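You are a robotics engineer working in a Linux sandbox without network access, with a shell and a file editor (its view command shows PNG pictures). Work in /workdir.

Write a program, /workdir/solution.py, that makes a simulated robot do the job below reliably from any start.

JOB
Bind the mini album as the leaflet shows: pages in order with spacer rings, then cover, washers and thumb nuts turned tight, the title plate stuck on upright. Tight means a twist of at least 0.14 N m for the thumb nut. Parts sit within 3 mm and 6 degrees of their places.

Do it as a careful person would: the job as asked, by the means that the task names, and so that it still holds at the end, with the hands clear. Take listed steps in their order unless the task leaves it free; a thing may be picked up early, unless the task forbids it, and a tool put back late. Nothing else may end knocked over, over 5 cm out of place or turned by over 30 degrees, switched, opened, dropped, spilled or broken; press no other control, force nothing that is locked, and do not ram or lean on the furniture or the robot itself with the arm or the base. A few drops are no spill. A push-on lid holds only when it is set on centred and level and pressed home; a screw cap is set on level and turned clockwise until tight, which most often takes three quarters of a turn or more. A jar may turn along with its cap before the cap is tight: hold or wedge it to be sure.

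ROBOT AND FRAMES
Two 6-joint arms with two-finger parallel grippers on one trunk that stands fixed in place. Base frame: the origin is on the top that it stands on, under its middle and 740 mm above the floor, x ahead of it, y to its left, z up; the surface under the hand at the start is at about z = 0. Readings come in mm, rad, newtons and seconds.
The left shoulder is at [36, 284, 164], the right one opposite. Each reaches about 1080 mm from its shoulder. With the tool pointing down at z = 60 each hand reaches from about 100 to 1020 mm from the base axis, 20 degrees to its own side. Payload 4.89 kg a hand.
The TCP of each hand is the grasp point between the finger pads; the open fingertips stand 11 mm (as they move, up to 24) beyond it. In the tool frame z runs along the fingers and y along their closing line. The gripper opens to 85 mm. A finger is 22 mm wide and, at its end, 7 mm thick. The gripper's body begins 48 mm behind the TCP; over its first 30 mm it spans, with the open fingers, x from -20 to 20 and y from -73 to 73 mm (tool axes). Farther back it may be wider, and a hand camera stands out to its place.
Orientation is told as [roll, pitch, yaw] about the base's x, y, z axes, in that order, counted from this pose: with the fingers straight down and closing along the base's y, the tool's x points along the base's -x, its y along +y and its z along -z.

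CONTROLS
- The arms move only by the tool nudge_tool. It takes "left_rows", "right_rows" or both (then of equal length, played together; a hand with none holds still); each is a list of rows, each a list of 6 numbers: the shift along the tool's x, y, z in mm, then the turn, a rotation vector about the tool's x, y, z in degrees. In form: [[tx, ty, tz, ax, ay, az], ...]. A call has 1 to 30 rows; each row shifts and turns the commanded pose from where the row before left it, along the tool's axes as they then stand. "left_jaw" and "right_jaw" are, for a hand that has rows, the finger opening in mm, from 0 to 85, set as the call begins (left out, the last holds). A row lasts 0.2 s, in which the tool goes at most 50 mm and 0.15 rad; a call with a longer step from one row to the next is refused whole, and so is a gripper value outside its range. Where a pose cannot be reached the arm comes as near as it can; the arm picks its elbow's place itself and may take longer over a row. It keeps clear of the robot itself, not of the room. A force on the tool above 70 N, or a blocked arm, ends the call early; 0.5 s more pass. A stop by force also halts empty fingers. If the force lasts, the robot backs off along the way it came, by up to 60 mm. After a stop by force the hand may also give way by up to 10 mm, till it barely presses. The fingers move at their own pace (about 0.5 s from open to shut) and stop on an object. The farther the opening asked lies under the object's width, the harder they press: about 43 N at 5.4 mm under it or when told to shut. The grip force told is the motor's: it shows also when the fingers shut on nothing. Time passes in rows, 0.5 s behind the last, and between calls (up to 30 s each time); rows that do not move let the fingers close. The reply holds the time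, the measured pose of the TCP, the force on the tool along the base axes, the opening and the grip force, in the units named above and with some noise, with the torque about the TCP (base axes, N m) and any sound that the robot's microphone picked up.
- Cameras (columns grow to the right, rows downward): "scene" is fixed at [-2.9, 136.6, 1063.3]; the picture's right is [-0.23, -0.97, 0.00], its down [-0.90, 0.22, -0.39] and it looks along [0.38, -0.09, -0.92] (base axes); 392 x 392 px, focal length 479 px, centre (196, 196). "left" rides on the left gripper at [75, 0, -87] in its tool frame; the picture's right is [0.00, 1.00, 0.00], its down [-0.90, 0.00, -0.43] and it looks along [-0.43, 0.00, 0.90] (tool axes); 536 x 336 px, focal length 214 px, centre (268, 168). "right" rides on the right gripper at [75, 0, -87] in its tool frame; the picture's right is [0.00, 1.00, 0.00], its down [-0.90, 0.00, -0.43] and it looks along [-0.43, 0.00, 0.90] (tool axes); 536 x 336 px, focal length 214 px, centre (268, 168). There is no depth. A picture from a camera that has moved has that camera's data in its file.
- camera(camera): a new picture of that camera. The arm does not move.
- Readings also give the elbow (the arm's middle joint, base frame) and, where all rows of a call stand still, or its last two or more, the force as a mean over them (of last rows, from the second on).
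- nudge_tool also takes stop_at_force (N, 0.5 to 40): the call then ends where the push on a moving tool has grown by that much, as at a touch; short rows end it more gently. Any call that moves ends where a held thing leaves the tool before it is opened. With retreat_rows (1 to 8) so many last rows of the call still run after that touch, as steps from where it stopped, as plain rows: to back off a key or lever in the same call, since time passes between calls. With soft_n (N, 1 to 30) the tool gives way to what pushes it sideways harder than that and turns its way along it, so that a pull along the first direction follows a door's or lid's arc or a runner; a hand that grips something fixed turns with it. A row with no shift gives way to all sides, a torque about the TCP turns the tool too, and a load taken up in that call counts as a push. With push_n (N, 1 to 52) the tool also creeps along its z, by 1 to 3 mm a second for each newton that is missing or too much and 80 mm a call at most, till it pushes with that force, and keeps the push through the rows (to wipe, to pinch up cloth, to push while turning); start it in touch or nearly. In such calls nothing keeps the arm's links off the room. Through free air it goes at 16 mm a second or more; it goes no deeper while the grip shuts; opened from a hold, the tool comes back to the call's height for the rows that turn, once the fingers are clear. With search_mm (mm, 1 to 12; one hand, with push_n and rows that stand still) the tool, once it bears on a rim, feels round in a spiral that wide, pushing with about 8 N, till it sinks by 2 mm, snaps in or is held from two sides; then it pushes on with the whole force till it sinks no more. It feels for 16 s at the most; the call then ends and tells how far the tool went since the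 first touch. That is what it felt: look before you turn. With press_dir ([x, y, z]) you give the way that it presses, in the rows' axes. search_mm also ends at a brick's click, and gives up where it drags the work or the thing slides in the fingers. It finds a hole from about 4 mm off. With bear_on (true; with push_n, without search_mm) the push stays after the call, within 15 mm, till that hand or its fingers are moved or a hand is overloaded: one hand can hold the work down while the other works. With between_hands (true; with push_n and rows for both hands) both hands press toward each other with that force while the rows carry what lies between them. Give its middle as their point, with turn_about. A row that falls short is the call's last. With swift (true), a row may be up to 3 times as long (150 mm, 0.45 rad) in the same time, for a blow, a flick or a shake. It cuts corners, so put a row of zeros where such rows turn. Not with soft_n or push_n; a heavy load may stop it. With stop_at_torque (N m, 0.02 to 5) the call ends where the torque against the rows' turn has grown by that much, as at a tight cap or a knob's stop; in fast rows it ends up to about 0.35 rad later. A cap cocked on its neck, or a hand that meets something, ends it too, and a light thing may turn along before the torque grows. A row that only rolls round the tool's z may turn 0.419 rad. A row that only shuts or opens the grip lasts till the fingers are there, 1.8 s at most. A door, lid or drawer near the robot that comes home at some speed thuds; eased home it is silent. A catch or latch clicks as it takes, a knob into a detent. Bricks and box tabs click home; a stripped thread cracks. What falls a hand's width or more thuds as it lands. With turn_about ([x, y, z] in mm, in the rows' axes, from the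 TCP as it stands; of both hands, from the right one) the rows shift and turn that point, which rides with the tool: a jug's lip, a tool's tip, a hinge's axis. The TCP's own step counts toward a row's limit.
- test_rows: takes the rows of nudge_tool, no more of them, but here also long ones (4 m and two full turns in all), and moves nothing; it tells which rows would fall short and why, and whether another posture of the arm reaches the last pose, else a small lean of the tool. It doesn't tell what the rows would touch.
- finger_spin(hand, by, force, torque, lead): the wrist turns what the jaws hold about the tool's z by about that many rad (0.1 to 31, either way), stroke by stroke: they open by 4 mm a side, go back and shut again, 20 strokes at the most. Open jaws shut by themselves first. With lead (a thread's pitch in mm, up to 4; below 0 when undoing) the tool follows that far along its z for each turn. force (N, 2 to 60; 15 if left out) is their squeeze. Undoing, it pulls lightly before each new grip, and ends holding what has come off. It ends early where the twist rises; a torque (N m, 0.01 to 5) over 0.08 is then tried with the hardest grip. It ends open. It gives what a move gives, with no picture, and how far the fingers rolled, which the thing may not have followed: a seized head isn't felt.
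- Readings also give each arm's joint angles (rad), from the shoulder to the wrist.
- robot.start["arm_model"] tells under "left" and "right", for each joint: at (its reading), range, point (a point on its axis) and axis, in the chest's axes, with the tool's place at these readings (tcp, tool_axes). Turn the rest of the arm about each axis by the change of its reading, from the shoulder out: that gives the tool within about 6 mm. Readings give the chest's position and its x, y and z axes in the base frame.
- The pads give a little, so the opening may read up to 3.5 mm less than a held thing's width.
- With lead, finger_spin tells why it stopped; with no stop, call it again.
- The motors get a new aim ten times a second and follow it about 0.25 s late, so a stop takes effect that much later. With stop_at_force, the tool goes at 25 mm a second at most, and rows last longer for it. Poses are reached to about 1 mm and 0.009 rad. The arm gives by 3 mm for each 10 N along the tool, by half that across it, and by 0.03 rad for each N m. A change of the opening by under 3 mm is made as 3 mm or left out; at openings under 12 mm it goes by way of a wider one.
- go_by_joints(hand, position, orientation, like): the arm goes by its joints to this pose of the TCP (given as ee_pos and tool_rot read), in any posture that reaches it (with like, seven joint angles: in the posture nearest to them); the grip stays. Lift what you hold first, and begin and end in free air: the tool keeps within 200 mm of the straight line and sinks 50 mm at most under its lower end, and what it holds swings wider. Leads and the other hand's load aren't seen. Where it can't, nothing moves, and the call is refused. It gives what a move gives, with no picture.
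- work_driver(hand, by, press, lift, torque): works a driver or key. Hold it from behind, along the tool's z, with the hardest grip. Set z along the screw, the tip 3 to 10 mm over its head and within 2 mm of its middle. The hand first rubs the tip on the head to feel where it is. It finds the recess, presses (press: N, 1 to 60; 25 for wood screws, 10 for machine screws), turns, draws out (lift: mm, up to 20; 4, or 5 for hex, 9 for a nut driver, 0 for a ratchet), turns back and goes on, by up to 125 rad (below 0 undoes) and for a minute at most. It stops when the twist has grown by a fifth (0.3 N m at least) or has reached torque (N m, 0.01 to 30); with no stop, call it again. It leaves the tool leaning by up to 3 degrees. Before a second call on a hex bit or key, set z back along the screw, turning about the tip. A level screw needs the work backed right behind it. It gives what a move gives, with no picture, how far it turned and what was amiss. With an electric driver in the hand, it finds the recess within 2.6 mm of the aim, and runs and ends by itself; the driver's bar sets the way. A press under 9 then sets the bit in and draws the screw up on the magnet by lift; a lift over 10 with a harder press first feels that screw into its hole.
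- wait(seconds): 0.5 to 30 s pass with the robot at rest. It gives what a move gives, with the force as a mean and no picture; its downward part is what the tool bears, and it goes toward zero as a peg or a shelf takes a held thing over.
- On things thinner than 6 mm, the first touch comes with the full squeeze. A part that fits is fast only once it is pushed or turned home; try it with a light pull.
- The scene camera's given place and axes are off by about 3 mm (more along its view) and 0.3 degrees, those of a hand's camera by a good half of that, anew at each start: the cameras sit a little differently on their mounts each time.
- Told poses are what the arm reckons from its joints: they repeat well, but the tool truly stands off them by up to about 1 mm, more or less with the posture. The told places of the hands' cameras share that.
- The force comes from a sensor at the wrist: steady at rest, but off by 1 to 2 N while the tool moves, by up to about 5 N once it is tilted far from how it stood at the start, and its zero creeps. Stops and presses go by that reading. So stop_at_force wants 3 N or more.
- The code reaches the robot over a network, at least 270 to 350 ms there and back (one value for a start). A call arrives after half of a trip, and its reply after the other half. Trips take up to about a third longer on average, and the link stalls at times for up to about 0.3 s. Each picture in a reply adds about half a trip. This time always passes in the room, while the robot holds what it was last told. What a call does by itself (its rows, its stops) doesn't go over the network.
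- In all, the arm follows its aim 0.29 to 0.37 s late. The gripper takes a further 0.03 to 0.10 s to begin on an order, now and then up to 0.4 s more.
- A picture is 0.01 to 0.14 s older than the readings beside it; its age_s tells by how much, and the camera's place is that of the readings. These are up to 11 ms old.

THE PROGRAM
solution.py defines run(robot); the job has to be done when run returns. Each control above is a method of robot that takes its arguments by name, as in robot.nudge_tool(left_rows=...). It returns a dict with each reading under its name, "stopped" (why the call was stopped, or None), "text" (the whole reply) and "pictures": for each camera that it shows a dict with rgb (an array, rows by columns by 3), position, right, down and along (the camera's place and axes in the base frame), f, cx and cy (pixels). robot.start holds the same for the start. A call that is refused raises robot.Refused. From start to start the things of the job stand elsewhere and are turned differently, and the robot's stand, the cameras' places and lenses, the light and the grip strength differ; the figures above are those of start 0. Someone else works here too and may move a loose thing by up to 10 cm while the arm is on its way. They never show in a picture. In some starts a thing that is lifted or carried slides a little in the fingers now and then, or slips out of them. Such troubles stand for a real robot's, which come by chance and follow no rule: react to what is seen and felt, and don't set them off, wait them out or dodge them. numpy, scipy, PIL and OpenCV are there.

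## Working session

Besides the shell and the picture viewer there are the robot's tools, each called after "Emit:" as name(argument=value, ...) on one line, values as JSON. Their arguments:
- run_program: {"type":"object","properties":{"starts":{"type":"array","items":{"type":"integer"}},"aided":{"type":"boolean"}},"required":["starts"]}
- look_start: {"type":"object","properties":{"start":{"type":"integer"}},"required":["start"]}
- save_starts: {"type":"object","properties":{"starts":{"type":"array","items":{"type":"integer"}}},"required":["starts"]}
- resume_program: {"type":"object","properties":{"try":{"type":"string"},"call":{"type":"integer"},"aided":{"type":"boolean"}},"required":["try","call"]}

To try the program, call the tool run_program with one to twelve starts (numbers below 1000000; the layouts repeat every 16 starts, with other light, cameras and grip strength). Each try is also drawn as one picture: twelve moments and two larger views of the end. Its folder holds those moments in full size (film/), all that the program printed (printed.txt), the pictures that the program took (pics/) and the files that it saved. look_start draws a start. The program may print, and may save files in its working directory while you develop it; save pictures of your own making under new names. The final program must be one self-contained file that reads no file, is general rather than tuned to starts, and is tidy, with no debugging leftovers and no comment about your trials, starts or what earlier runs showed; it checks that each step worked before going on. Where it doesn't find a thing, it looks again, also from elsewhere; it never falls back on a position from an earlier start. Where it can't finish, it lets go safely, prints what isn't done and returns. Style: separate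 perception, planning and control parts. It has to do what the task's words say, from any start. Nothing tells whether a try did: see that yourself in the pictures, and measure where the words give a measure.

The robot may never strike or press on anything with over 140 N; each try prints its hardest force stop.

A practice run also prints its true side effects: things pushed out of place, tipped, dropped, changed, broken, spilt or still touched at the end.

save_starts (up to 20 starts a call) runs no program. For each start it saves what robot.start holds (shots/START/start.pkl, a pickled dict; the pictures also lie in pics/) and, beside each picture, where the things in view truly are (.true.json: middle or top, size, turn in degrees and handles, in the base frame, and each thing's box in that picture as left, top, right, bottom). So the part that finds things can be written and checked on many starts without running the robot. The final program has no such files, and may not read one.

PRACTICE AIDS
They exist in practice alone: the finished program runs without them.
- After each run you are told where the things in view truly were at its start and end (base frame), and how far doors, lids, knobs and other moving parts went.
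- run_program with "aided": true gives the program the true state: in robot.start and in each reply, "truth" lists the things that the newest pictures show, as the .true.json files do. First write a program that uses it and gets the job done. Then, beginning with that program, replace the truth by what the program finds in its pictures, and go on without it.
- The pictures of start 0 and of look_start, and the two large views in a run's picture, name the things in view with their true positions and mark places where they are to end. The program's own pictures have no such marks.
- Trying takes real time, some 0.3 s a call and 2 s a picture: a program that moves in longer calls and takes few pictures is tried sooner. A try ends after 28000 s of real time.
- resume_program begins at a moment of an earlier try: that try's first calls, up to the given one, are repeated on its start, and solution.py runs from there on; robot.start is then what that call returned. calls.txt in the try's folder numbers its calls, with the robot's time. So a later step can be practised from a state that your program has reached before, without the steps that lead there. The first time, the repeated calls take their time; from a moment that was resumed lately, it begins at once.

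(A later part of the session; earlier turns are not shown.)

```bash
cd /workdir && cat build.sh && ls dev && cat dev/stress.py dev/hooks.py dev/rs.sh dev/upset.py dev/sum.sh && cat dev/lib2.py dev/t23.py dev/t24.py
```

```text
#!/bin/bash
# ./build.sh [dev [extra files]]
cd /workdir; cat src/[a-z]_*.py > solution.py
if [ "$1" = dev ]; then shift; cat dev/hooks.py "$@" >> solution.py; fi
python -c "import ast;ast.parse(open('solution.py').read())" && wc -l solution.py
avg.pkl
ba.py
base.py
cal.pkl
collect.py
crop.py
crop2.py
data.py
drop.py
ed.py
ev_survey.py
exp1.py
exp2.py
fixl.py
fixold.py
gap.py
hooks.py
last.sh
lg.sh
lib.py
lib2.py
mis.sh
mkresume.py
mont.py
p1.py
p2.py
p3.py
resume.py
rs.sh
show.py
stack.py
stat.py
stress.py
sum.sh
t1.py
t10.py
t11.py
t12.py
t13.py
t14.py
t15.py
t16.py
t17.py
t18.py
t19.py
t2.py
t20.py
t21.py
t22.py
t23.py
t24.py
t3.py
t4.py
t5.py
t6.py
t7.py
t8.py
t9.py
upset.py
x.py
x1.py
x2.py
x_tilt.py

import random as _random
_DROPS = {'orange page': 1, 'green page': 2, 'yellow page': 3, 'purple page': 3, 'cover': 2}
_put_on, _bind2 = Job.put_on, Job.bind
class _Dropped(Exception): pass
def _dropping(j, step):
    arm = j.arm
    if 'rng' not in _J: _J['rng'] = _random.Random(int(abs(arm.robot.start['left_ee_pos'][0] * 977)) + _J.get('call0', 0)); _J['done'] = {}
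    rng = _J['rng']; n = _J['done'].get(id(step), 0)
    if n < _DROPS.get(step.kind.name, 0):
        _J['done'][id(step)] = n + 1
        goal = (j.album @ step.seat @ j.grasp.hold.inv()).at_height(TRAVEL_HEIGHT)
        j.travel(goal)
        for _ in range(20):
            wild = rng.random() < 0.3
            pose = Pose(goal.p + (rng.uniform(-60, 50), rng.uniform(-75, 75), 8 + 30 * wild),
                        turn('z', rng.uniform(-25, 25)) @ turn('y', rng.uniform(-20, 20) * (1 + 2 * wild)) @ turn('x', rng.uniform(-8, 8)) @ goal.R)
            if j.can_reach(pose, pose @ Pose((0, 0, -25))): break
        arm.move(pose)
        arm.set_jaw(step.kind.grip_width + 8); arm.set_jaw(step.kind.grip_width - step.kind.squeezes[-1])
        arm.move(goal + (0, 0, 30), goal)
        v = arm.look()
        LOG('DROP', step, pose.p - goal.p, [(t['centre'], t['yaw'], t['tilt']) for t in v.truth if step.kind.name[-4:] in t['name'] and (t['tilt'] > 1 or abs(t['yaw'] + 90) > 2)])
        raise _Dropped()
    return _put_on(j, step)
def _bind3(j, step):
    again = False
    while True:
        try:
            if again:
                try:
                    if j.recover(step): return
                except Mishap as m: LOG('first recover', m)
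            return _bind2(j, step)
        except _Dropped: again = True
Job.put_on, Job.bind = _dropping, _bind3
_bs = Job.bind
def _bind4(j, step):
    if step.kind is WASHER and 'washer' not in _DROPS: raise Unfinished('test over')
    return _bs(j, step)
Job.bind = _bind4
def print(*a):
    LOG('>>', *a)
    if str(a[0]).startswith(('Stopped', 'The album')): _bi.print(*a)
_wrap(None, 'shove', lambda r, a, s, e: LOG('   SHOVED', s.p, e.p, _state(a)))
_wrap(None, 'take', lambda r, a, g: type(g) is not Grasp and LOG('   SPECIAL', type(g).__name__, g.yaw, g.lean))


# ---- development hooks ----
import pickle as _pk, builtins as _bi, traceback as _tb, time as _time
np.set_printoptions(suppress=True, linewidth=250, precision=2)
_f = open('log.txt', 'w'); _D = []; _J = {}
def LOG(*a): _bi.print(f"[{_J.get('t',0):6.1f}]", *a, file=_f, flush=True)
def print(*a):
    LOG('>>', *a)
    if not str(a[0]).startswith('bound'): _bi.print(*a)
def _extra(o): return [l[:110] for l in o['text'].split('\n') if not l.startswith(('head pan', 'time_s', 'left', 'right', 'chest', 'hardest', 'stops so'))]
def _state(a): return f"{a.side[0]} p{a.pose.p} aim{a.aim.p} yaw {a.pose.yaw:.1f} F{a.reading('ft_force')} Tz {a.reading('torque')[2]} w {a.opening} g {a.reading('grip_force')}"
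def _wrap(owner, name, after):
    old = getattr(owner, name) if owner else globals()[name]
    def new(*a, **k):
        r = old(*a, **k); after(r, *a, **k); return r
    setattr(owner, name, new) if owner else globals().__setitem__(name, new)
def _look(self):
    o = self.robot.camera(camera=self.side); p = o['pictures'][self.side]
    v = View(p, self.pose.p, self.opening, self.calibration); v.truth = o.get('truth', []); v.n = len(_D)
    c = self.calibration
    _D.append(dict(side=self.side, pic=p, truth=v.truth, jaw=self.opening, tool=(self.pose.p, self.pose.R), t=_J.get('t'), cal=(c.shift, c.mount.p, c.mount.R), tag=_tb.extract_stack()[-2].name))
    if c.done and np.abs(v.tcp - v.tool.p).max() > 0.8: LOG('shift', v.n, v.tcp - v.tool.p)
    return v
Arm.look = _look
def _played(r, a, rows, jaw=None, **k):
    _J['t'] = a.reply['time_s']; e = [l for l in _extra(a.reply) if 'as much' not in l]
    if e: LOG('   text', _state(a), e)
_wrap(Arm, 'play', _played)
_wrap(Arm, 'lower', lambda r, a, z, **k: r and LOG(f'   touch to {z:.1f}', _state(a)))
_wrap(Arm, 'push', lambda r, a, rows, f: LOG(f'   push {f}', _state(a)))
_wrap(Arm, 'bear_down', lambda r, a, d: LOG(f'   bear {r}', _state(a)))
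_wrap(Arm, 'spin', lambda r, a, p, h: LOG('   spin', r))
_wrap(Arm, 'weigh', lambda r, a: LOG('   weigh', r))
_wrap(None, 'take', lambda r, a, g: LOG('   took', g.part.kind.name, f'shift {g.shift}', _state(a), 'want', g.pose.p))
_wrap(None, 'calibrate', lambda r, V: LOG('calibrate', r, len(V), V[0].calibration.shift, V[0].calibration.mount.p, np.degrees(spin_vector(V[0].calibration.mount.R))))
def _true(V, p):
    T = [t for v in V[-1:] for t in v.truth if np.linalg.norm(np.array(t['centre']) - p) < 9]
    return [(t['name'][-4:], t['centre'], t['yaw'], t['tilt']) for t in T]
def _s(s): return f"{s.kind.name} {s.middle} yaw {s.pose.yaw:.1f} tilt {s.pose.tilt:.0f} { {k: round(v, 2) for k, v in sorted(s.shares.items())} } seen {s.seen:.1f}"
_wrap(None, 'fit_again', lambda r, p, V, *a: LOG(f'   again #{V[-1].n}', _s(r), 'moved', r.middle - p.middle, _true(V, r.middle)))
def _inhand(r, k, h, v):
    _D[v.n]['hold'] = (k.name, h.p, h.R)
    LOG(f'   inhand #{v.n}', k.name, r.pose.p - h.p, f'{np.degrees(spin_vector(h.R.T @ r.pose.R))[2]:.2f}', {k: round(v, 2) for k, v in r.shares.items()}, f'{r.seen:.2f}', (v.tool @ r.pose)((0, 0, k.size[2] / 2)), _true([v], (v.tool @ h).p))
_wrap(None, 'fit_in_hand', _inhand)
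_fit = fit
def fit(kind, guess, views, slack, spans=(4, 3, 2, 2), skip=""):
    r = _fit(kind, guess, views, slack, spans, skip)
    if skip:
        LOG(f'   seated #{views[-1].n}', _s(r), 'off', r.pose.p - guess.p, _true(views, r.middle))
        _D[views[-1].n].setdefault('seated', []).append((kind.name, guess.p, guess.R))
    return r
_wrap(Job, 'take_stock', lambda r, j, *a: LOG('stock', [(p.kind.name[-4:], *map(int, p.middle), round(p.score, 2), int(p.pose.tilt)) for p in j.layout.loose], 'missing', [k.name for k in j.missing_kinds()]))
_wrap(None, 'twist', lambda r, a, p, t: LOG('   twist', t, r, f'turned {30 - a.aim.yaw:.0f}'))
_run = run
def run(robot):
    try: _run(robot)
    except Exception:
        LOG(_tb.format_exc()); raise
    finally:
        for d in _D: d['pic'] = dict(d['pic'], rgb=cv2.imencode('.png', np.uint8(d['pic']['rgb']))[1])
        _pk.dump(_D, open('views.pkl', 'wb')); LOG('end, cpu', _time.process_time())


class _Proxy:
    """Counts and logs the calls."""
    def __init__(self, robot): self._r = robot; self.n = _J.get('call0', 0); self.f = open('full.txt', 'w')
    def __getattr__(self, name):
        x = getattr(self._r, name)
        if name in ('start', 'Refused'): return x
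        def call(**k):
            self.n += 1
            try: o = x(**k)
            except Exception as e:
                LOG('refused', name, str(e)[:200]); raise
            s = k.get('hand') or ('left' if 'left_rows' in k else 'right' if 'right_rows' in k else None)
            if name == 'test_rows':
                if 'every row is in reach' not in o['text']: _bi.print(self.n, 'test', s, o['text'][:200].replace('\n', ' '), file=self.f)
            elif s:
                _bi.print(self.n, o['time_s'], name[:6], s[0], len(k.get(s + '_rows', [])), {a: b for a, b in k.items() if 'rows' not in a and a != 'hand'}, o[s + '_ee_pos'], o[s + '_tool_rot'], o[s + '_ft_force'], o[s + '_gripper_width'], o[s + '_grip_force'], [l[:70] for l in _extra(o)], file=self.f, flush=True)
            return o
        return call
def _plain(o, memo):
    if id(o) in memo: return ('ref', id(o))
    if isinstance(o, Kind): return ('kind', o.name)
    if isinstance(o, _Proxy): return ('robot',)
    if isinstance(o, (list, tuple)): return ('seq', type(o).__name__, [_plain(x, memo) for x in o])
    if isinstance(o, dict): return ('dict', {k: _plain(x, memo) for k, x in o.items() if k not in ('pictures', 'truth', 'arm_model')})
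    if type(o).__name__ in globals() and hasattr(o, '__dict__') and type(o).__module__ == Pose.__module__:
        memo[id(o)] = o; return ('obj', id(o), type(o).__name__, {k: _plain(x, memo) for k, x in o.__dict__.items()})
    return ('raw', o)
def _unplain(d, memo, robot):
    t = d[0]
    if t == 'ref': return memo[d[1]]
    if t == 'kind': return next(k for k in LOOSE_KINDS + [BACK, BOARD] if k.name == d[1])
    if t == 'robot': return robot
    if t == 'seq': return (list if d[1] == 'list' else tuple)(_unplain(x, memo, robot) for x in d[2])
    if t == 'dict': return {k: _unplain(x, memo, robot) for k, x in d[1].items()}
    if t == 'raw': return d[1]
    o = memo[d[1]] = object.__new__(globals()[d[2]])
    for k, x in d[3].items(): setattr(o, k, _unplain(x, memo, robot))
    return o
_S = {}
def _checkpoint(name):
    old = getattr(Job, name)
    def new(j, *a):
        n = j.arm.robot.n; _S[n] = _plain(j, {}); LOG(f'== {name} call {n}', *a)
        _pk.dump(_S, open('states.pkl', 'wb'))
        return old(j, *a)
    setattr(Job, name, new)
for _n in ('bind', 'recover'): _checkpoint(_n)
_fw = Job.find_workplace
Job.find_workplace = lambda j: None if '_RESUME' in globals() else _fw(j)
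_init = Job.__init__
def _job_init(j, robot):
    if '_RESUME' in globals():
        import base64, zlib
        _J['call0'], d = _pk.loads(zlib.decompress(base64.b64decode(_RESUME)))
        p = _Proxy(robot); _init(j, p) if 'left_ee_pos' in robot.start else None
        old = _unplain(d, {}, p).__dict__
        j.__dict__.update(old)
        for a in (j.arm, j.other):
            if a.side + '_ee_pos' in robot.start:
                if np.linalg.norm(np.array(robot.start[a.side + '_ee_pos']) - a.pose.p) > 2:
                    LOG('REPLAY DIFFERS', a.side); a.reply = robot.start; a.aim = a.pose
        if '_FIX' in globals(): _FIX(j)
    else: _init(j, _Proxy(robot))
Job.__init__ = _job_init
#!/bin/bash
# rs.sh RUN CALL [files]
cd /workdir; python dev/mkresume.py $1 $2; shift; shift; ./build.sh dev dev/resume.py "$@"

_bind0 = Job.bind
_UPSET = True
def _bind1(j, step):
    if globals().pop('_UPSET', False):
        try:
            globals()["ATTEMPTS"] = 4
            if not j.recover(step): _bind0(j, step)
        except Mishap as m:
            LOG('first recover', m); _bind0(j, step)
        raise Unfinished('test over: bound')
    return _bind0(j, step)
Job.bind = _bind1
def _FIX(j):
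    L = j.layout
    if 'pedestals' not in L.__dict__:
        L.pedestals = []; L.fixtures = [b for b in L.fixtures if not (b.top < 20 and b.margin == 5) or abs(abs(L.board.inv()(b.pose.p)[1]) - 255) < 35 or abs(abs(L.board.inv()(b.pose.p)[1]) - 125) < 3]
#!/bin/bash
for d in /workdir/runs/$1*; do echo "## $(basename $d)"; grep "DROP\|SHOVED\|SPECIAL\|>> \|Error\|first recover\|refused" $d/log.txt | grep -v ">> bound: spacer\|Not done" | sed -E 's/ at [0-9]+ mm//; s/; the commanded.*//; s/ [lr] p\[.*//' | cut -c1-${2:-150}; done
exec(open('/workdir/dev/lib.py').read())
_h=open('/workdir/dev/hooks.py').read()
exec(_h[_h.index('def _unplain'):_h.index('_S = {}')])
def state(run,call):
    return _unplain(pickle.load(open(f'/workdir/runs/{run}/states.pkl','rb'))[call],{},None)
def S(s): return f"{s.kind.name} {s.middle} yaw {s.pose.yaw:.1f} tilt {s.pose.tilt:.1f} { {k: round(v, 2) for k, v in sorted(s.shares.items())} } seen {s.seen:.1f}"
def after(V,t):
    "views of the first search after a time"
    out=[]
    for v in V:
        if v.d['t']>t:
            if v.tag=='look_from' and (not out or v.d['t']-out[-1].d['t']<9) and len(out)<7: out.append(v)
            elif out: break
    return out
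exec(open('/workdir/dev/lib2.py').read())
run='068_start1017';V=load(run);j=state(run,239)
_ffd=fit_face_down
def fit_face_down(k,h,v):
    r=_ffd(k,h,v);print('  ffd',h,S(r));return r
for W in (V[2:15],V[15:30]):
    n=len(j.layout.loose);t0=time.time()
    j.take_stock(W,j.layout.board.p,480)
    for s in j.layout.loose[n:]:
        print(S(s),time.time()-t0)
        for v in W:
            sp=s.pose([(x,y,0) for x in (-15,-5,5,12) for y in range(-50,51,10)]);px=[v.project(p).round().astype(int) for p in sp if v.shows(p)]
            if px:
                c=np.log(np.mean([v.tone[r,q] for q,r in px],0)+12);print(v.n,round(c[0]-c[1],2),round(c[1]-c[2],2),np.bincount([v.colours[r,q] for q,r in px],minlength=7))
    del j.layout.loose[n:]
exec(open('/workdir/dev/lib2.py').read())
for run,call,t in [('069_start62',419,615.6),('069_start70',365,549.4)]:
    j=state(run,call)
    V=after(load(run),t);n=len(j.layout.loose)
    j.take_stock(V,j.album.p,180)
    for s in j.layout.loose[n:]:
        t0=time.time();R=plan_shoves(j.layout,s);print(S(s),time.time()-t0)
        for a,b in R[:5]: print('  ',a.p,round(a.yaw),b.p,[j.layout.has_room_for_arm(x,a) for x in ('left','right')])
run='068_start1017';V=load(run);j=state(run,239);n=len(j.layout.loose)
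j.take_stock(V[2:15],j.layout.board.p,480);s=j.layout.loose[n];print(S(s))
for g in plan_grasps(j.layout,s):
    print(type(g).__name__,round(g.yaw),g.lean,g.end,g.pose.p,g.pose.R[:,2],round(g.pose.yaw),'low',round(lowest_point(g.pose,g.width),1),g.laying_slant,round(g.laid_tilt(g.laying_slant)),[j.layout.has_room_for_arm(x,g.pose) for x in ('left','right')])
    t0=time.time()
    for p in plan_set_downs(j.layout,g)[:3]: h=Sighting(s.kind,p@g.hold);print('     ',p.p,round(p.yaw),h.heights,h.fallen.middle,round(h.fallen.pose.tilt),round(lowest_point(p,56)),round(time.time()-t0,1))
```

```bash
cd /workdir && grep -n "DROP\|== recover\|took\|>> \|again\|stock" runs/072_start1023/log.txt | cut -c1-260 | head -30; sed -n '/^9[0-9] \|^10[0-9] /p' runs/072_start1023/full.txt | cut -c1-220 | head -30
```

```text
2:[  58.3] stock [('ring', 376, 172, 11, 1.0, 0), (' nut', 424, 161, 13, 0.99, 0), ('ring', 319, 331, 11, 0.98, 0), ('ring', 208, 210, 11, 0.98, 0), ('ring', 352, 237, 11, 0.97, 0), ('ring', 342, -31, 11, 0.97, 0), ('sher', 459, -39, 17, 0.93, 0), ('sher', 459
6:[  97.3]    again #18 orange page [ 370.87 -169.98   21.37] yaw -0.0 tilt 0 {'hole': 1.0, 'outline': 1.0, 'photo': 1.0} seen 1.0 moved [0.01 0.25 0.21] [('page', [370.0, -170.0, 21.0], -90.0, 0)]
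7:[  99.6]    again #19 orange page [ 370.89 -170.04   21.37] yaw -0.0 tilt 0 {'hole': 1.0, 'outline': 0.99, 'photo': 0.99} seen 1.8 moved [ 0.02 -0.06  0.  ] [('page', [370.0, -170.0, 21.0], -90.0, 0)]
8:[ 107.5]    took orange page shift 0 l p[ 364.8 -170.    45.5] aim[ 364.89 -170.04   44.77] yaw -90.2 F[-0.3, 0.1, 0.3] Tz 0.01 w 24.0 g 33.8 want [ 364.89 -170.04   44.77]
9:[ 117.8] DROP orange page at 12 mm [-27.15  15.77   8.  ] [([341.0, 96.0, 16.0], -106.0, 3)]
10:[ 117.8] == recover call 72 orange page at 12 mm
11:[ 156.0] stock [('ring', 376, 172, 11, 1.0, 0), (' nut', 424, 161, 13, 0.99, 0), ('ring', 319, 331, 11, 0.98, 0), ('ring', 208, 210, 11, 0.98, 0), ('ring', 352, 237, 11, 0.97, 0), ('ring', 342, -31, 11, 0.97, 0), ('sher', 459, -39, 17, 0.93, 0), ('sher', 45
15:[ 166.7]    again #30 orange page [341.92  95.9   16.08] yaw -16.2 tilt 2 {'hole': 1.0, 'outline': 0.94, 'photo': 1.0} seen 1.0 moved [-0.03  0.11  0.38] [('page', [341.0, 96.0, 16.0], -106.0, 3)]
16:[ 168.9]    again #31 orange page [341.84  95.94  15.8 ] yaw -16.2 tilt 3 {'hole': 1.0, 'outline': 0.93, 'photo': 1.0} seen 1.8 moved [-0.08  0.04 -0.28] [('page', [341.0, 96.0, 16.0], -106.0, 3)]
18:[ 176.8]    took orange page shift 0 l p[334.9  96.8  39.9] aim[335.69  96.56  39.15] yaw 73.9 F[1.8, -0.8, -5.4] Tz -0.17 w 24.0 g 34.4 want [335.69  96.56  39.15]
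20:[ 178.3] >> orange page at 12 mm: the left arm stopped: stopped in row 4 (left hand): the held thing left the tool; the commanded pose is now the measured one
21:[ 178.3] == recover call 114 orange page at 12 mm
22:[ 215.6] stock [('ring', 376, 172, 11, 1.0, 0), (' nut', 424, 161, 13, 0.99, 0), ('ring', 319, 331, 11, 0.98, 0), ('ring', 208, 210, 11, 0.98, 0), ('ring', 352, 237, 11, 0.97, 0), ('ring', 342, -31, 11, 0.97, 0), ('sher', 459, -39, 17, 0.93, 0), ('sher', 45
25:[ 226.0]    again #41 orange page [346.23  96.79  16.08] yaw -16.4 tilt 3 {'hole': 1.0, 'outline': 0.95, 'photo': 1.0} seen 1.0 moved [-0.21  0.22  0.33] [('page', [345.0, 97.0, 16.0], -106.0, 3)]
26:[ 228.2]    again #42 orange page [346.37  96.77  15.39] yaw -16.3 tilt 3 {'hole': 1.0, 'outline': 0.89, 'photo': 0.99} seen 1.8 moved [ 0.14 -0.02 -0.69] [('page', [345.0, 97.0, 16.0], -106.0, 3)]
27:[ 236.2]    took orange page shift 0 l p[339.   97.4  39.5] aim[340.15  97.39  38.72] yaw 73.8 F[-0.4, -1.3, -3.5] Tz -0.13 w 24.0 g 33.7 want [340.15  97.39  38.72]
29:[ 238.1] >> orange page at 12 mm: the left arm stopped: stopped in row 5 (left hand): the held thing left the tool; the commanded pose is now the measured one
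30:[ 238.1] == recover call 156 orange page at 12 mm
31:[ 275.5] stock [('ring', 376, 172, 11, 1.0, 0), (' nut', 424, 161, 13, 0.99, 0), ('ring', 319, 331, 11, 0.98, 0), ('ring', 208, 210, 11, 0.98, 0), ('ring', 352, 237, 11, 0.97, 0), ('ring', 342, -31, 11, 0.97, 0), ('sher', 459, -39, 17, 0.93, 0), ('sher', 45
34:[ 287.4]    again #52 orange page [353.79  94.16  15.93] yaw -16.0 tilt 2 {'hole': 1.0, 'outline': 0.95, 'photo': 1.0} seen 1.0 moved [-0.03  0.12  0.15] [('page', [353.0, 94.0, 16.0], -106.0, 3)]
35:[ 289.6]    again #53 orange page [353.75  94.22  15.74] yaw -16.0 tilt 3 {'hole': 1.0, 'outline': 0.89, 'photo': 1.0} seen 1.8 moved [-0.04  0.05 -0.19] [('page', [353.0, 94.0, 16.0], -106.0, 3)]
36:[ 297.6]    took orange page shift 0 l p[346.9  95.1  39.5] aim[347.68  94.83  39.11] yaw 74.0 F[-5.5, 1.7, 2.7] Tz 0.01 w 24.0 g 33.5 want [347.68  94.83  39.11]
38:[ 299.1] >> orange page at 12 mm: the left arm stopped: stopped in row 4 (left hand): the held thing left the tool; the commanded pose is now the measured one
39:[ 299.1] == recover call 198 orange page at 12 mm
40:[ 336.6] stock [('ring', 376, 172, 11, 1.0, 0), (' nut', 424, 161, 13, 0.99, 0), ('ring', 319, 331, 11, 0.98, 0), ('ring', 208, 210, 11, 0.98, 0), ('ring', 352, 237, 11, 0.97, 0), ('ring', 342, -31, 11, 0.97, 0), ('sher', 459, -39, 17, 0.93, 0), ('sher', 45
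43:[ 352.3]    again #63 orange page [358.6   96.42  15.42] yaw -16.1 tilt 3 {'hole': 1.0, 'outline': 0.95, 'photo': 1.0} seen 1.0 moved [-0.09  0.06 -0.35] [('page', [358.0, 97.0, 16.0], -106.0, 3)]
44:[ 354.5]    again #64 orange page [358.55  96.51  15.13] yaw -16.2 tilt 3 {'hole': 1.0, 'outline': 0.95, 'photo': 0.99} seen 1.8 moved [-0.04  0.09 -0.29] [('page', [358.0, 97.0, 16.0], -106.0, 3)]
45:[ 362.4]    took orange page shift 0 l p[352.2  97.2  37.4] aim[352.3   97.03  38.46] yaw 74.0 F[-2.2, -0.1, 0.0] Tz -0.04 w 24.0 g 33.4 want [352.3   97.03  38.46]
47:[ 364.4] >> orange page at 12 mm: the left arm stopped: stopped in row 6 (left hand): the held thing left the tool; the commanded pose is now the measured one
48:[ 364.4] == recover call 240 orange page at 12 mm
92 144.5 nudge_ l 6 {'left_jaw': 85.0} [440.2, 138.1, 145.7] [-0.003, 0.353, 0.612] [-0.2, 0.1, -0.7] 84.8 0.0 []
95 147.8 nudge_ l 8 {'left_jaw': 85.0} [368.9, 95.0, 172.9] [-0.002, -0.178, 1.22] [0.9, 0.1, 0.4] 84.8 0.1 []
98 151.2 nudge_ l 8 {'left_jaw': 85.0} [372.2, 69.1, 172.9] [0.0, -0.349, 2.012] [1.1, 0.5, 0.9] 84.8 0.1 []
100 156.0 nudge_ l 17 {} [355.2, 84.3, 170.0] [-0.003, 0.0, 0.002] [0.3, -0.3, 0.2] 84.8 0.2 []
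101 160.6 nudge_ l 3 {'left_jaw': 70.0} [419.8, 57.4, 122.5] [-0.003, 0.0, 0.002] [0.1, 0.4, 0.1] 70.0 0.2 []
103 162.6 nudge_ l 3 {'left_jaw': 70.0} [419.6, 112.7, 123.0] [0.002, 0.0, 0.002] [0.2, -0.2, 0.4] 70.0 0.1 []
106 166.7 nudge_ l 11 {'left_jaw': 35.0} [348.0, 135.4, 136.7] [-0.001, -0.046, 1.281] [0.7, 0.0, 0.0] 34.8 0.1 []
108 168.9 nudge_ l 4 {'left_jaw': 35.0} [335.4, 95.1, 74.6] [0.005, -0.037, 1.29] [0.4, 0.1, 0.3] 34.8 0.1 []
```

```bash
cd /workdir && for r in 069_start62 069_start70 069_start67; do echo "## $r"; grep -n "left the\|== recover\|stock" runs/$r/log.txt | cut -c1-330 | head -6; done; grep -l "left the tool" runs/*/log.txt | wc -l; grep -h "the held thing left" runs/0[4-7]*/log.txt | grep text | cut -c1-170 | head -50
```

```text
## 069_start62
2:[  62.8] stock [('ring', 207, 86, 11, 1.0, 0), ('ring', 262, 176, 12, 0.99, 0), ('ring', 258, 11, 11, 0.99, 0), ('ring', 301, -12, 11, 0.99, 0), ('ring', 160, -194, 11, 0.98, 0), ('late', 319, 339, 18, 0.98, 0), ('ring', 339, -79, 11, 0.97, 0), ('page', 321, -169, 20, 0.94, 0), ('over', 420, -169, 16, 0.9, 0), ('sher', 370, 18
145:[ 615.6]    text l p[314.6  80.7 122.3] aim[ 210.42 -169.51   44.1 ] yaw -87.8 F[0.6, 0.8, 0.3] Tz 0.0 w 3.4 g 0.1 ['stopped in row 10 (left hand): the held thing left the tool; the commanded pose is now the measured one']
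146:[ 615.6] >> purple page at 44 mm: the left arm stopped: stopped in row 10 (left hand): the held thing left the tool; the commanded pose is now the measured one
147:[ 615.6] == recover call 358 purple page at 44 mm
148:[ 653.6] stock [('ring', 160, -194, 11, 0.98, 0), ('late', 319, 339, 18, 0.98, 0), ('over', 420, -169, 16, 0.9, 0), ('sher', 370, 187, 18, 0.9, 12), ('sher', 409, -38, 17, 0.9, 0), ('ring', 525, -170, 3, 0.92, 0), (' nut', 279, 264, 13, 0.97, 0), (' nut', 17, 362, 13, 0.64, 92), ('page', 288, 29, 32, 0.89, 58)] missing []
154:[ 689.1] == recover call 419 purple page at 44 mm
## 069_start70
2:[  68.1] stock [('ring', 285, 34, 11, 1.0, 0), ('ring', 423, -37, 10, 1.0, 0), ('ring', 393, 120, 10, 0.99, 0), ('ring', 212, -125, 10, 0.98, 0), ('ring', 338, 208, 11, 0.98, 0), ('ring', 201, -202, 10, 0.97, 0), (' nut', 469, 94, 12, 0.96, 0), ('sher', 459, -90, 17, 0.96, 0), ('late', 370, 288, 19, 0.93, 0), ('sher', 460, 159
128:[ 549.4]    text l p[364.8  35.8 122.2] aim[ 259.3  -220.43   43.48] yaw -89.8 F[0.6, 0.4, -0.2] Tz 0.01 w 3.3 g 0.1 ['stopped in row 10 (left hand): the held thing left the tool; the commanded pose is now the measured one']
129:[ 549.4] >> purple page at 44 mm: the left arm stopped: stopped in row 10 (left hand): the held thing left the tool; the commanded pose is now the measured one
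130:[ 549.4] == recover call 293 purple page at 44 mm
131:[ 589.3] stock [('ring', 201, -202, 10, 0.97, 0), (' nut', 469, 94, 12, 0.96, 0), ('sher', 459, -90, 17, 0.96, 0), ('late', 370, 288, 19, 0.93, 0), ('sher', 460, 159, 16, 0.92, 0), ('over', 469, -220, 16, 0.9, 0), (' nut', 146, -64, 4, 0.93, 0), ('ring', 183, 80, 7, 0.87, 40), ('page', 330, -13, 29, 0.9, 45)] missing []
138:[ 662.2] == recover call 365 purple page at 44 mm
## 069_start67
2:[  63.0] stock [('ring', 224, -9, 11, 1.0, 0), ('ring', 308, 205, 11, 0.98, 0), ('late', 319, 289, 18, 0.98, 0), ('ring', 166, -4, 11, 0.97, 0), ('ring', 287, -107, 11, 0.97, 0), ('ring', 266, -189, 12, 0.97, 0), ('sher', 409, -90, 17, 0.96, 0), (' nut', 148, -112, 13, 0.96, 0), (' nut', 443, 113, 13, 0.93, 0), ('over', 420, -
9:[  97.9]    text l p[ 314.3 -170.1  122.1] aim[ 314.82 -220.37   44.87] yaw -90.1 F[-0.1, -0.2, 0.3] Tz 0.0 w 4.9 g 0.1 ['stopped in row 4 (left hand): the held thing left the tool; the commanded pose is now the measured one']
10:[  97.9] >> orange page at 12 mm: the left arm stopped: stopped in row 4 (left hand): the held thing left the tool; the commanded pose is now the measured one
11:[  97.9] == recover call 66 orange page at 12 mm
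12:[ 138.6] stock [('ring', 224, -9, 11, 1.0, 0), ('ring', 308, 205, 11, 0.98, 0), ('late', 319, 289, 18, 0.98, 0), ('ring', 166, -4, 11, 0.97, 0), ('ring', 287, -107, 11, 0.97, 0), ('ring', 266, -189, 12, 0.97, 0), ('sher', 409, -90, 17, 0.96, 0), (' nut', 148, -112, 13, 0.96, 0), (' nut', 443, 113, 13, 0.93, 0), ('over', 420, 
155:[ 745.4] stock [('late', 319, 289, 18, 0.98, 0), ('sher', 409, -90, 17, 0.96, 0), (' nut', 148, -112, 13, 0.96, 0), (' nut', 443, 113, 13, 0.93, 0), ('over', 420, -220, 17, 0.92, 0), ('sher', 409, 159, 17, 0.87, 0), ('ring', 88, 111, 3, 0.9, 0), ('ring', 46, -84, 4, 0.95, 0)] missing []
28
[1110.7]    text l p[322.2 -13.6  67.9] aim[321.5 -14.3  76.9] yaw 0.1 F[0.1, 1.2, 0.4] Tz 0.02 w 27.5 g 0.1 ['stopped in row 3 (left hand): the held thing left the tool;
[1553.8]    text l p[311.7  89.6  90.1] aim[311.43  90.12  92.32] yaw -1.0 F[-0.9, -0.6, 0.6] Tz -0.05 w 0.0 g 20.0 ['stopped in row 5 (left hand): the held thing left th
[ 297.0]    text r p[365.6  86.   58. ] aim[365.59  85.96  79.78] yaw 89.9 F[1.2, -0.1, 0.4] Tz 0.01 w 4.1 g 0.0 ['stopped in row 10 (right hand): the held thing left the
[ 856.1]    text l p[392.2 130.1 122.2] aim[460.27 210.09  38.74] yaw 0.0 F[-0.1, 0.0, 0.2] Tz 0.01 w 4.8 g 0.2 ['heard: thud', 'stopped in row 6 (left hand): the held th
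[ 424.6]    text l p[315.8  34.4 121.9] aim[414.67 290.24  45.43] yaw 89.9 F[-0.5, -0.1, -0.5] Tz 0.01 w 4.8 g 0.0 ['stopped in row 10 (left hand): the held thing left th
[1878.7]    text l p[393.8 124.9 123.8] aim[118.81 176.57  26.17] yaw -3.7 F[-1.1, 1.2, -0.1] Tz 0.04 w 0.0 g 22.1 ['stopped in row 11 (left hand): the held thing left th
[  99.9]    text l p[315.5  21.6 121.9] aim[ 314.89 -169.8    45.75] yaw -89.9 F[0.2, 0.6, -0.3] Tz 0.0 w 4.8 g 0.0 ['stopped in row 7 (left hand): the held thing left th
[ 396.2]    text r p[314.1  35.6 122.7] aim[210.08 290.52  45.17] yaw 90.0 F[-0.4, 0.4, -0.7] Tz -0.01 w 4.4 g 0.1 ['stopped in row 10 (right hand): the held thing left t
[ 403.5]    text r p[194.8 -67.3 119.1] aim[314.1  35.6 122.7] yaw 0.9 F[0.1, -0.1, -0.7] Tz 0.01 w 4.4 g 0.0 ['stopped in row 14 (right hand): the held thing left the to
[ 615.6]    text l p[314.6  80.7 122.3] aim[ 210.42 -169.51   44.1 ] yaw -87.8 F[0.6, 0.8, 0.3] Tz 0.0 w 3.4 g 0.1 ['stopped in row 10 (left hand): the held thing left th
[  97.9]    text l p[ 314.3 -170.1  122.1] aim[ 314.82 -220.37   44.87] yaw -90.1 F[-0.1, -0.2, 0.3] Tz 0.0 w 4.9 g 0.1 ['stopped in row 4 (left hand): the held thing lef
[ 549.4]    text l p[364.8  35.8 122.2] aim[ 259.3  -220.43   43.48] yaw -89.8 F[0.6, 0.4, -0.2] Tz 0.01 w 3.3 g 0.1 ['stopped in row 10 (left hand): the held thing left 
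[ 105.0]    text l p[314.9  83.1 121.9] aim[ 315.3  -169.76   45.39] yaw -89.9 F[-0.1, 0.7, -0.1] Tz -0.01 w 4.8 g 0.0 ['stopped in row 9 (left hand): the held thing left
[1120.6]    text l p[314.7  84.1 122.3] aim[ 210.28 -169.82   45.31] yaw -90.5 F[-1.1, -0.1, 0.0] Tz 0.03 w 4.5 g 0.1 ['stopped in row 10 (left hand): the held thing left
[ 178.3]    text l p[348.3  91.4 121.8] aim[335.69  96.56  39.15] yaw 80.6 F[0.4, -0.1, 0.1] Tz 0.01 w 3.5 g 0.0 ['stopped in row 4 (left hand): the held thing left the t
[ 238.1]    text l p[356.5  89.2 121.9] aim[340.15  97.39  38.72] yaw 84.6 F[-0.1, 0.3, -0.4] Tz 0.0 w 3.5 g 0.1 ['heard: thud', 'stopped in row 5 (left hand): the held t
[ 299.1]    text l p[356.6  89.8 122. ] aim[347.68  94.83  39.11] yaw 82.0 F[-0.2, 0.0, 0.4] Tz 0.01 w 4.8 g 0.0 ['stopped in row 4 (left hand): the held thing left the t
[ 364.4]    text l p[365.   84.9 121.6] aim[352.3   97.03  38.46] yaw 90.3 F[-0.1, -0.3, 0.1] Tz 0.02 w 3.5 g 0.0 ['heard: thud, thud, thud', 'stopped in row 6 (left hand
[ 426.1]    text l p[365.1  84.9 122.6] aim[347.68  80.52  37.99] yaw 90.2 F[0.5, -0.2, 0.2] Tz 0.01 w 4.8 g 0.0 ['heard: thud, thud', 'stopped in row 5 (left hand): the 
[ 486.4]    text l p[365.5  84.4 122. ] aim[348.45  77.09  38.92] yaw 90.1 F[0.2, -0.4, -0.2] Tz 0.0 w 4.8 g 0.0 ['heard: thud, thud', 'stopped in row 5 (left hand): the 
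[ 545.8]    text l p[357.4  82.5 122.2] aim[345.73  79.25  38.49] yaw 87.0 F[0.0, -0.3, 0.0] Tz 0.01 w 3.5 g 0.1 ['stopped in row 4 (left hand): the held thing left the t
[ 605.3]    text l p[358.1  82.4 121.8] aim[346.08  78.27  39.36] yaw 87.1 F[-0.3, 0.0, -0.3] Tz 0.01 w 4.8 g 0.0 ['stopped in row 4 (left hand): the held thing left the 
[ 665.3]    text l p[363.   84.2 122.3] aim[348.92  78.34  38.93] yaw 89.0 F[0.5, 0.0, -0.2] Tz 0.01 w 4.0 g 0.0 ['heard: thud', 'stopped in row 4 (left hand): the held t
```

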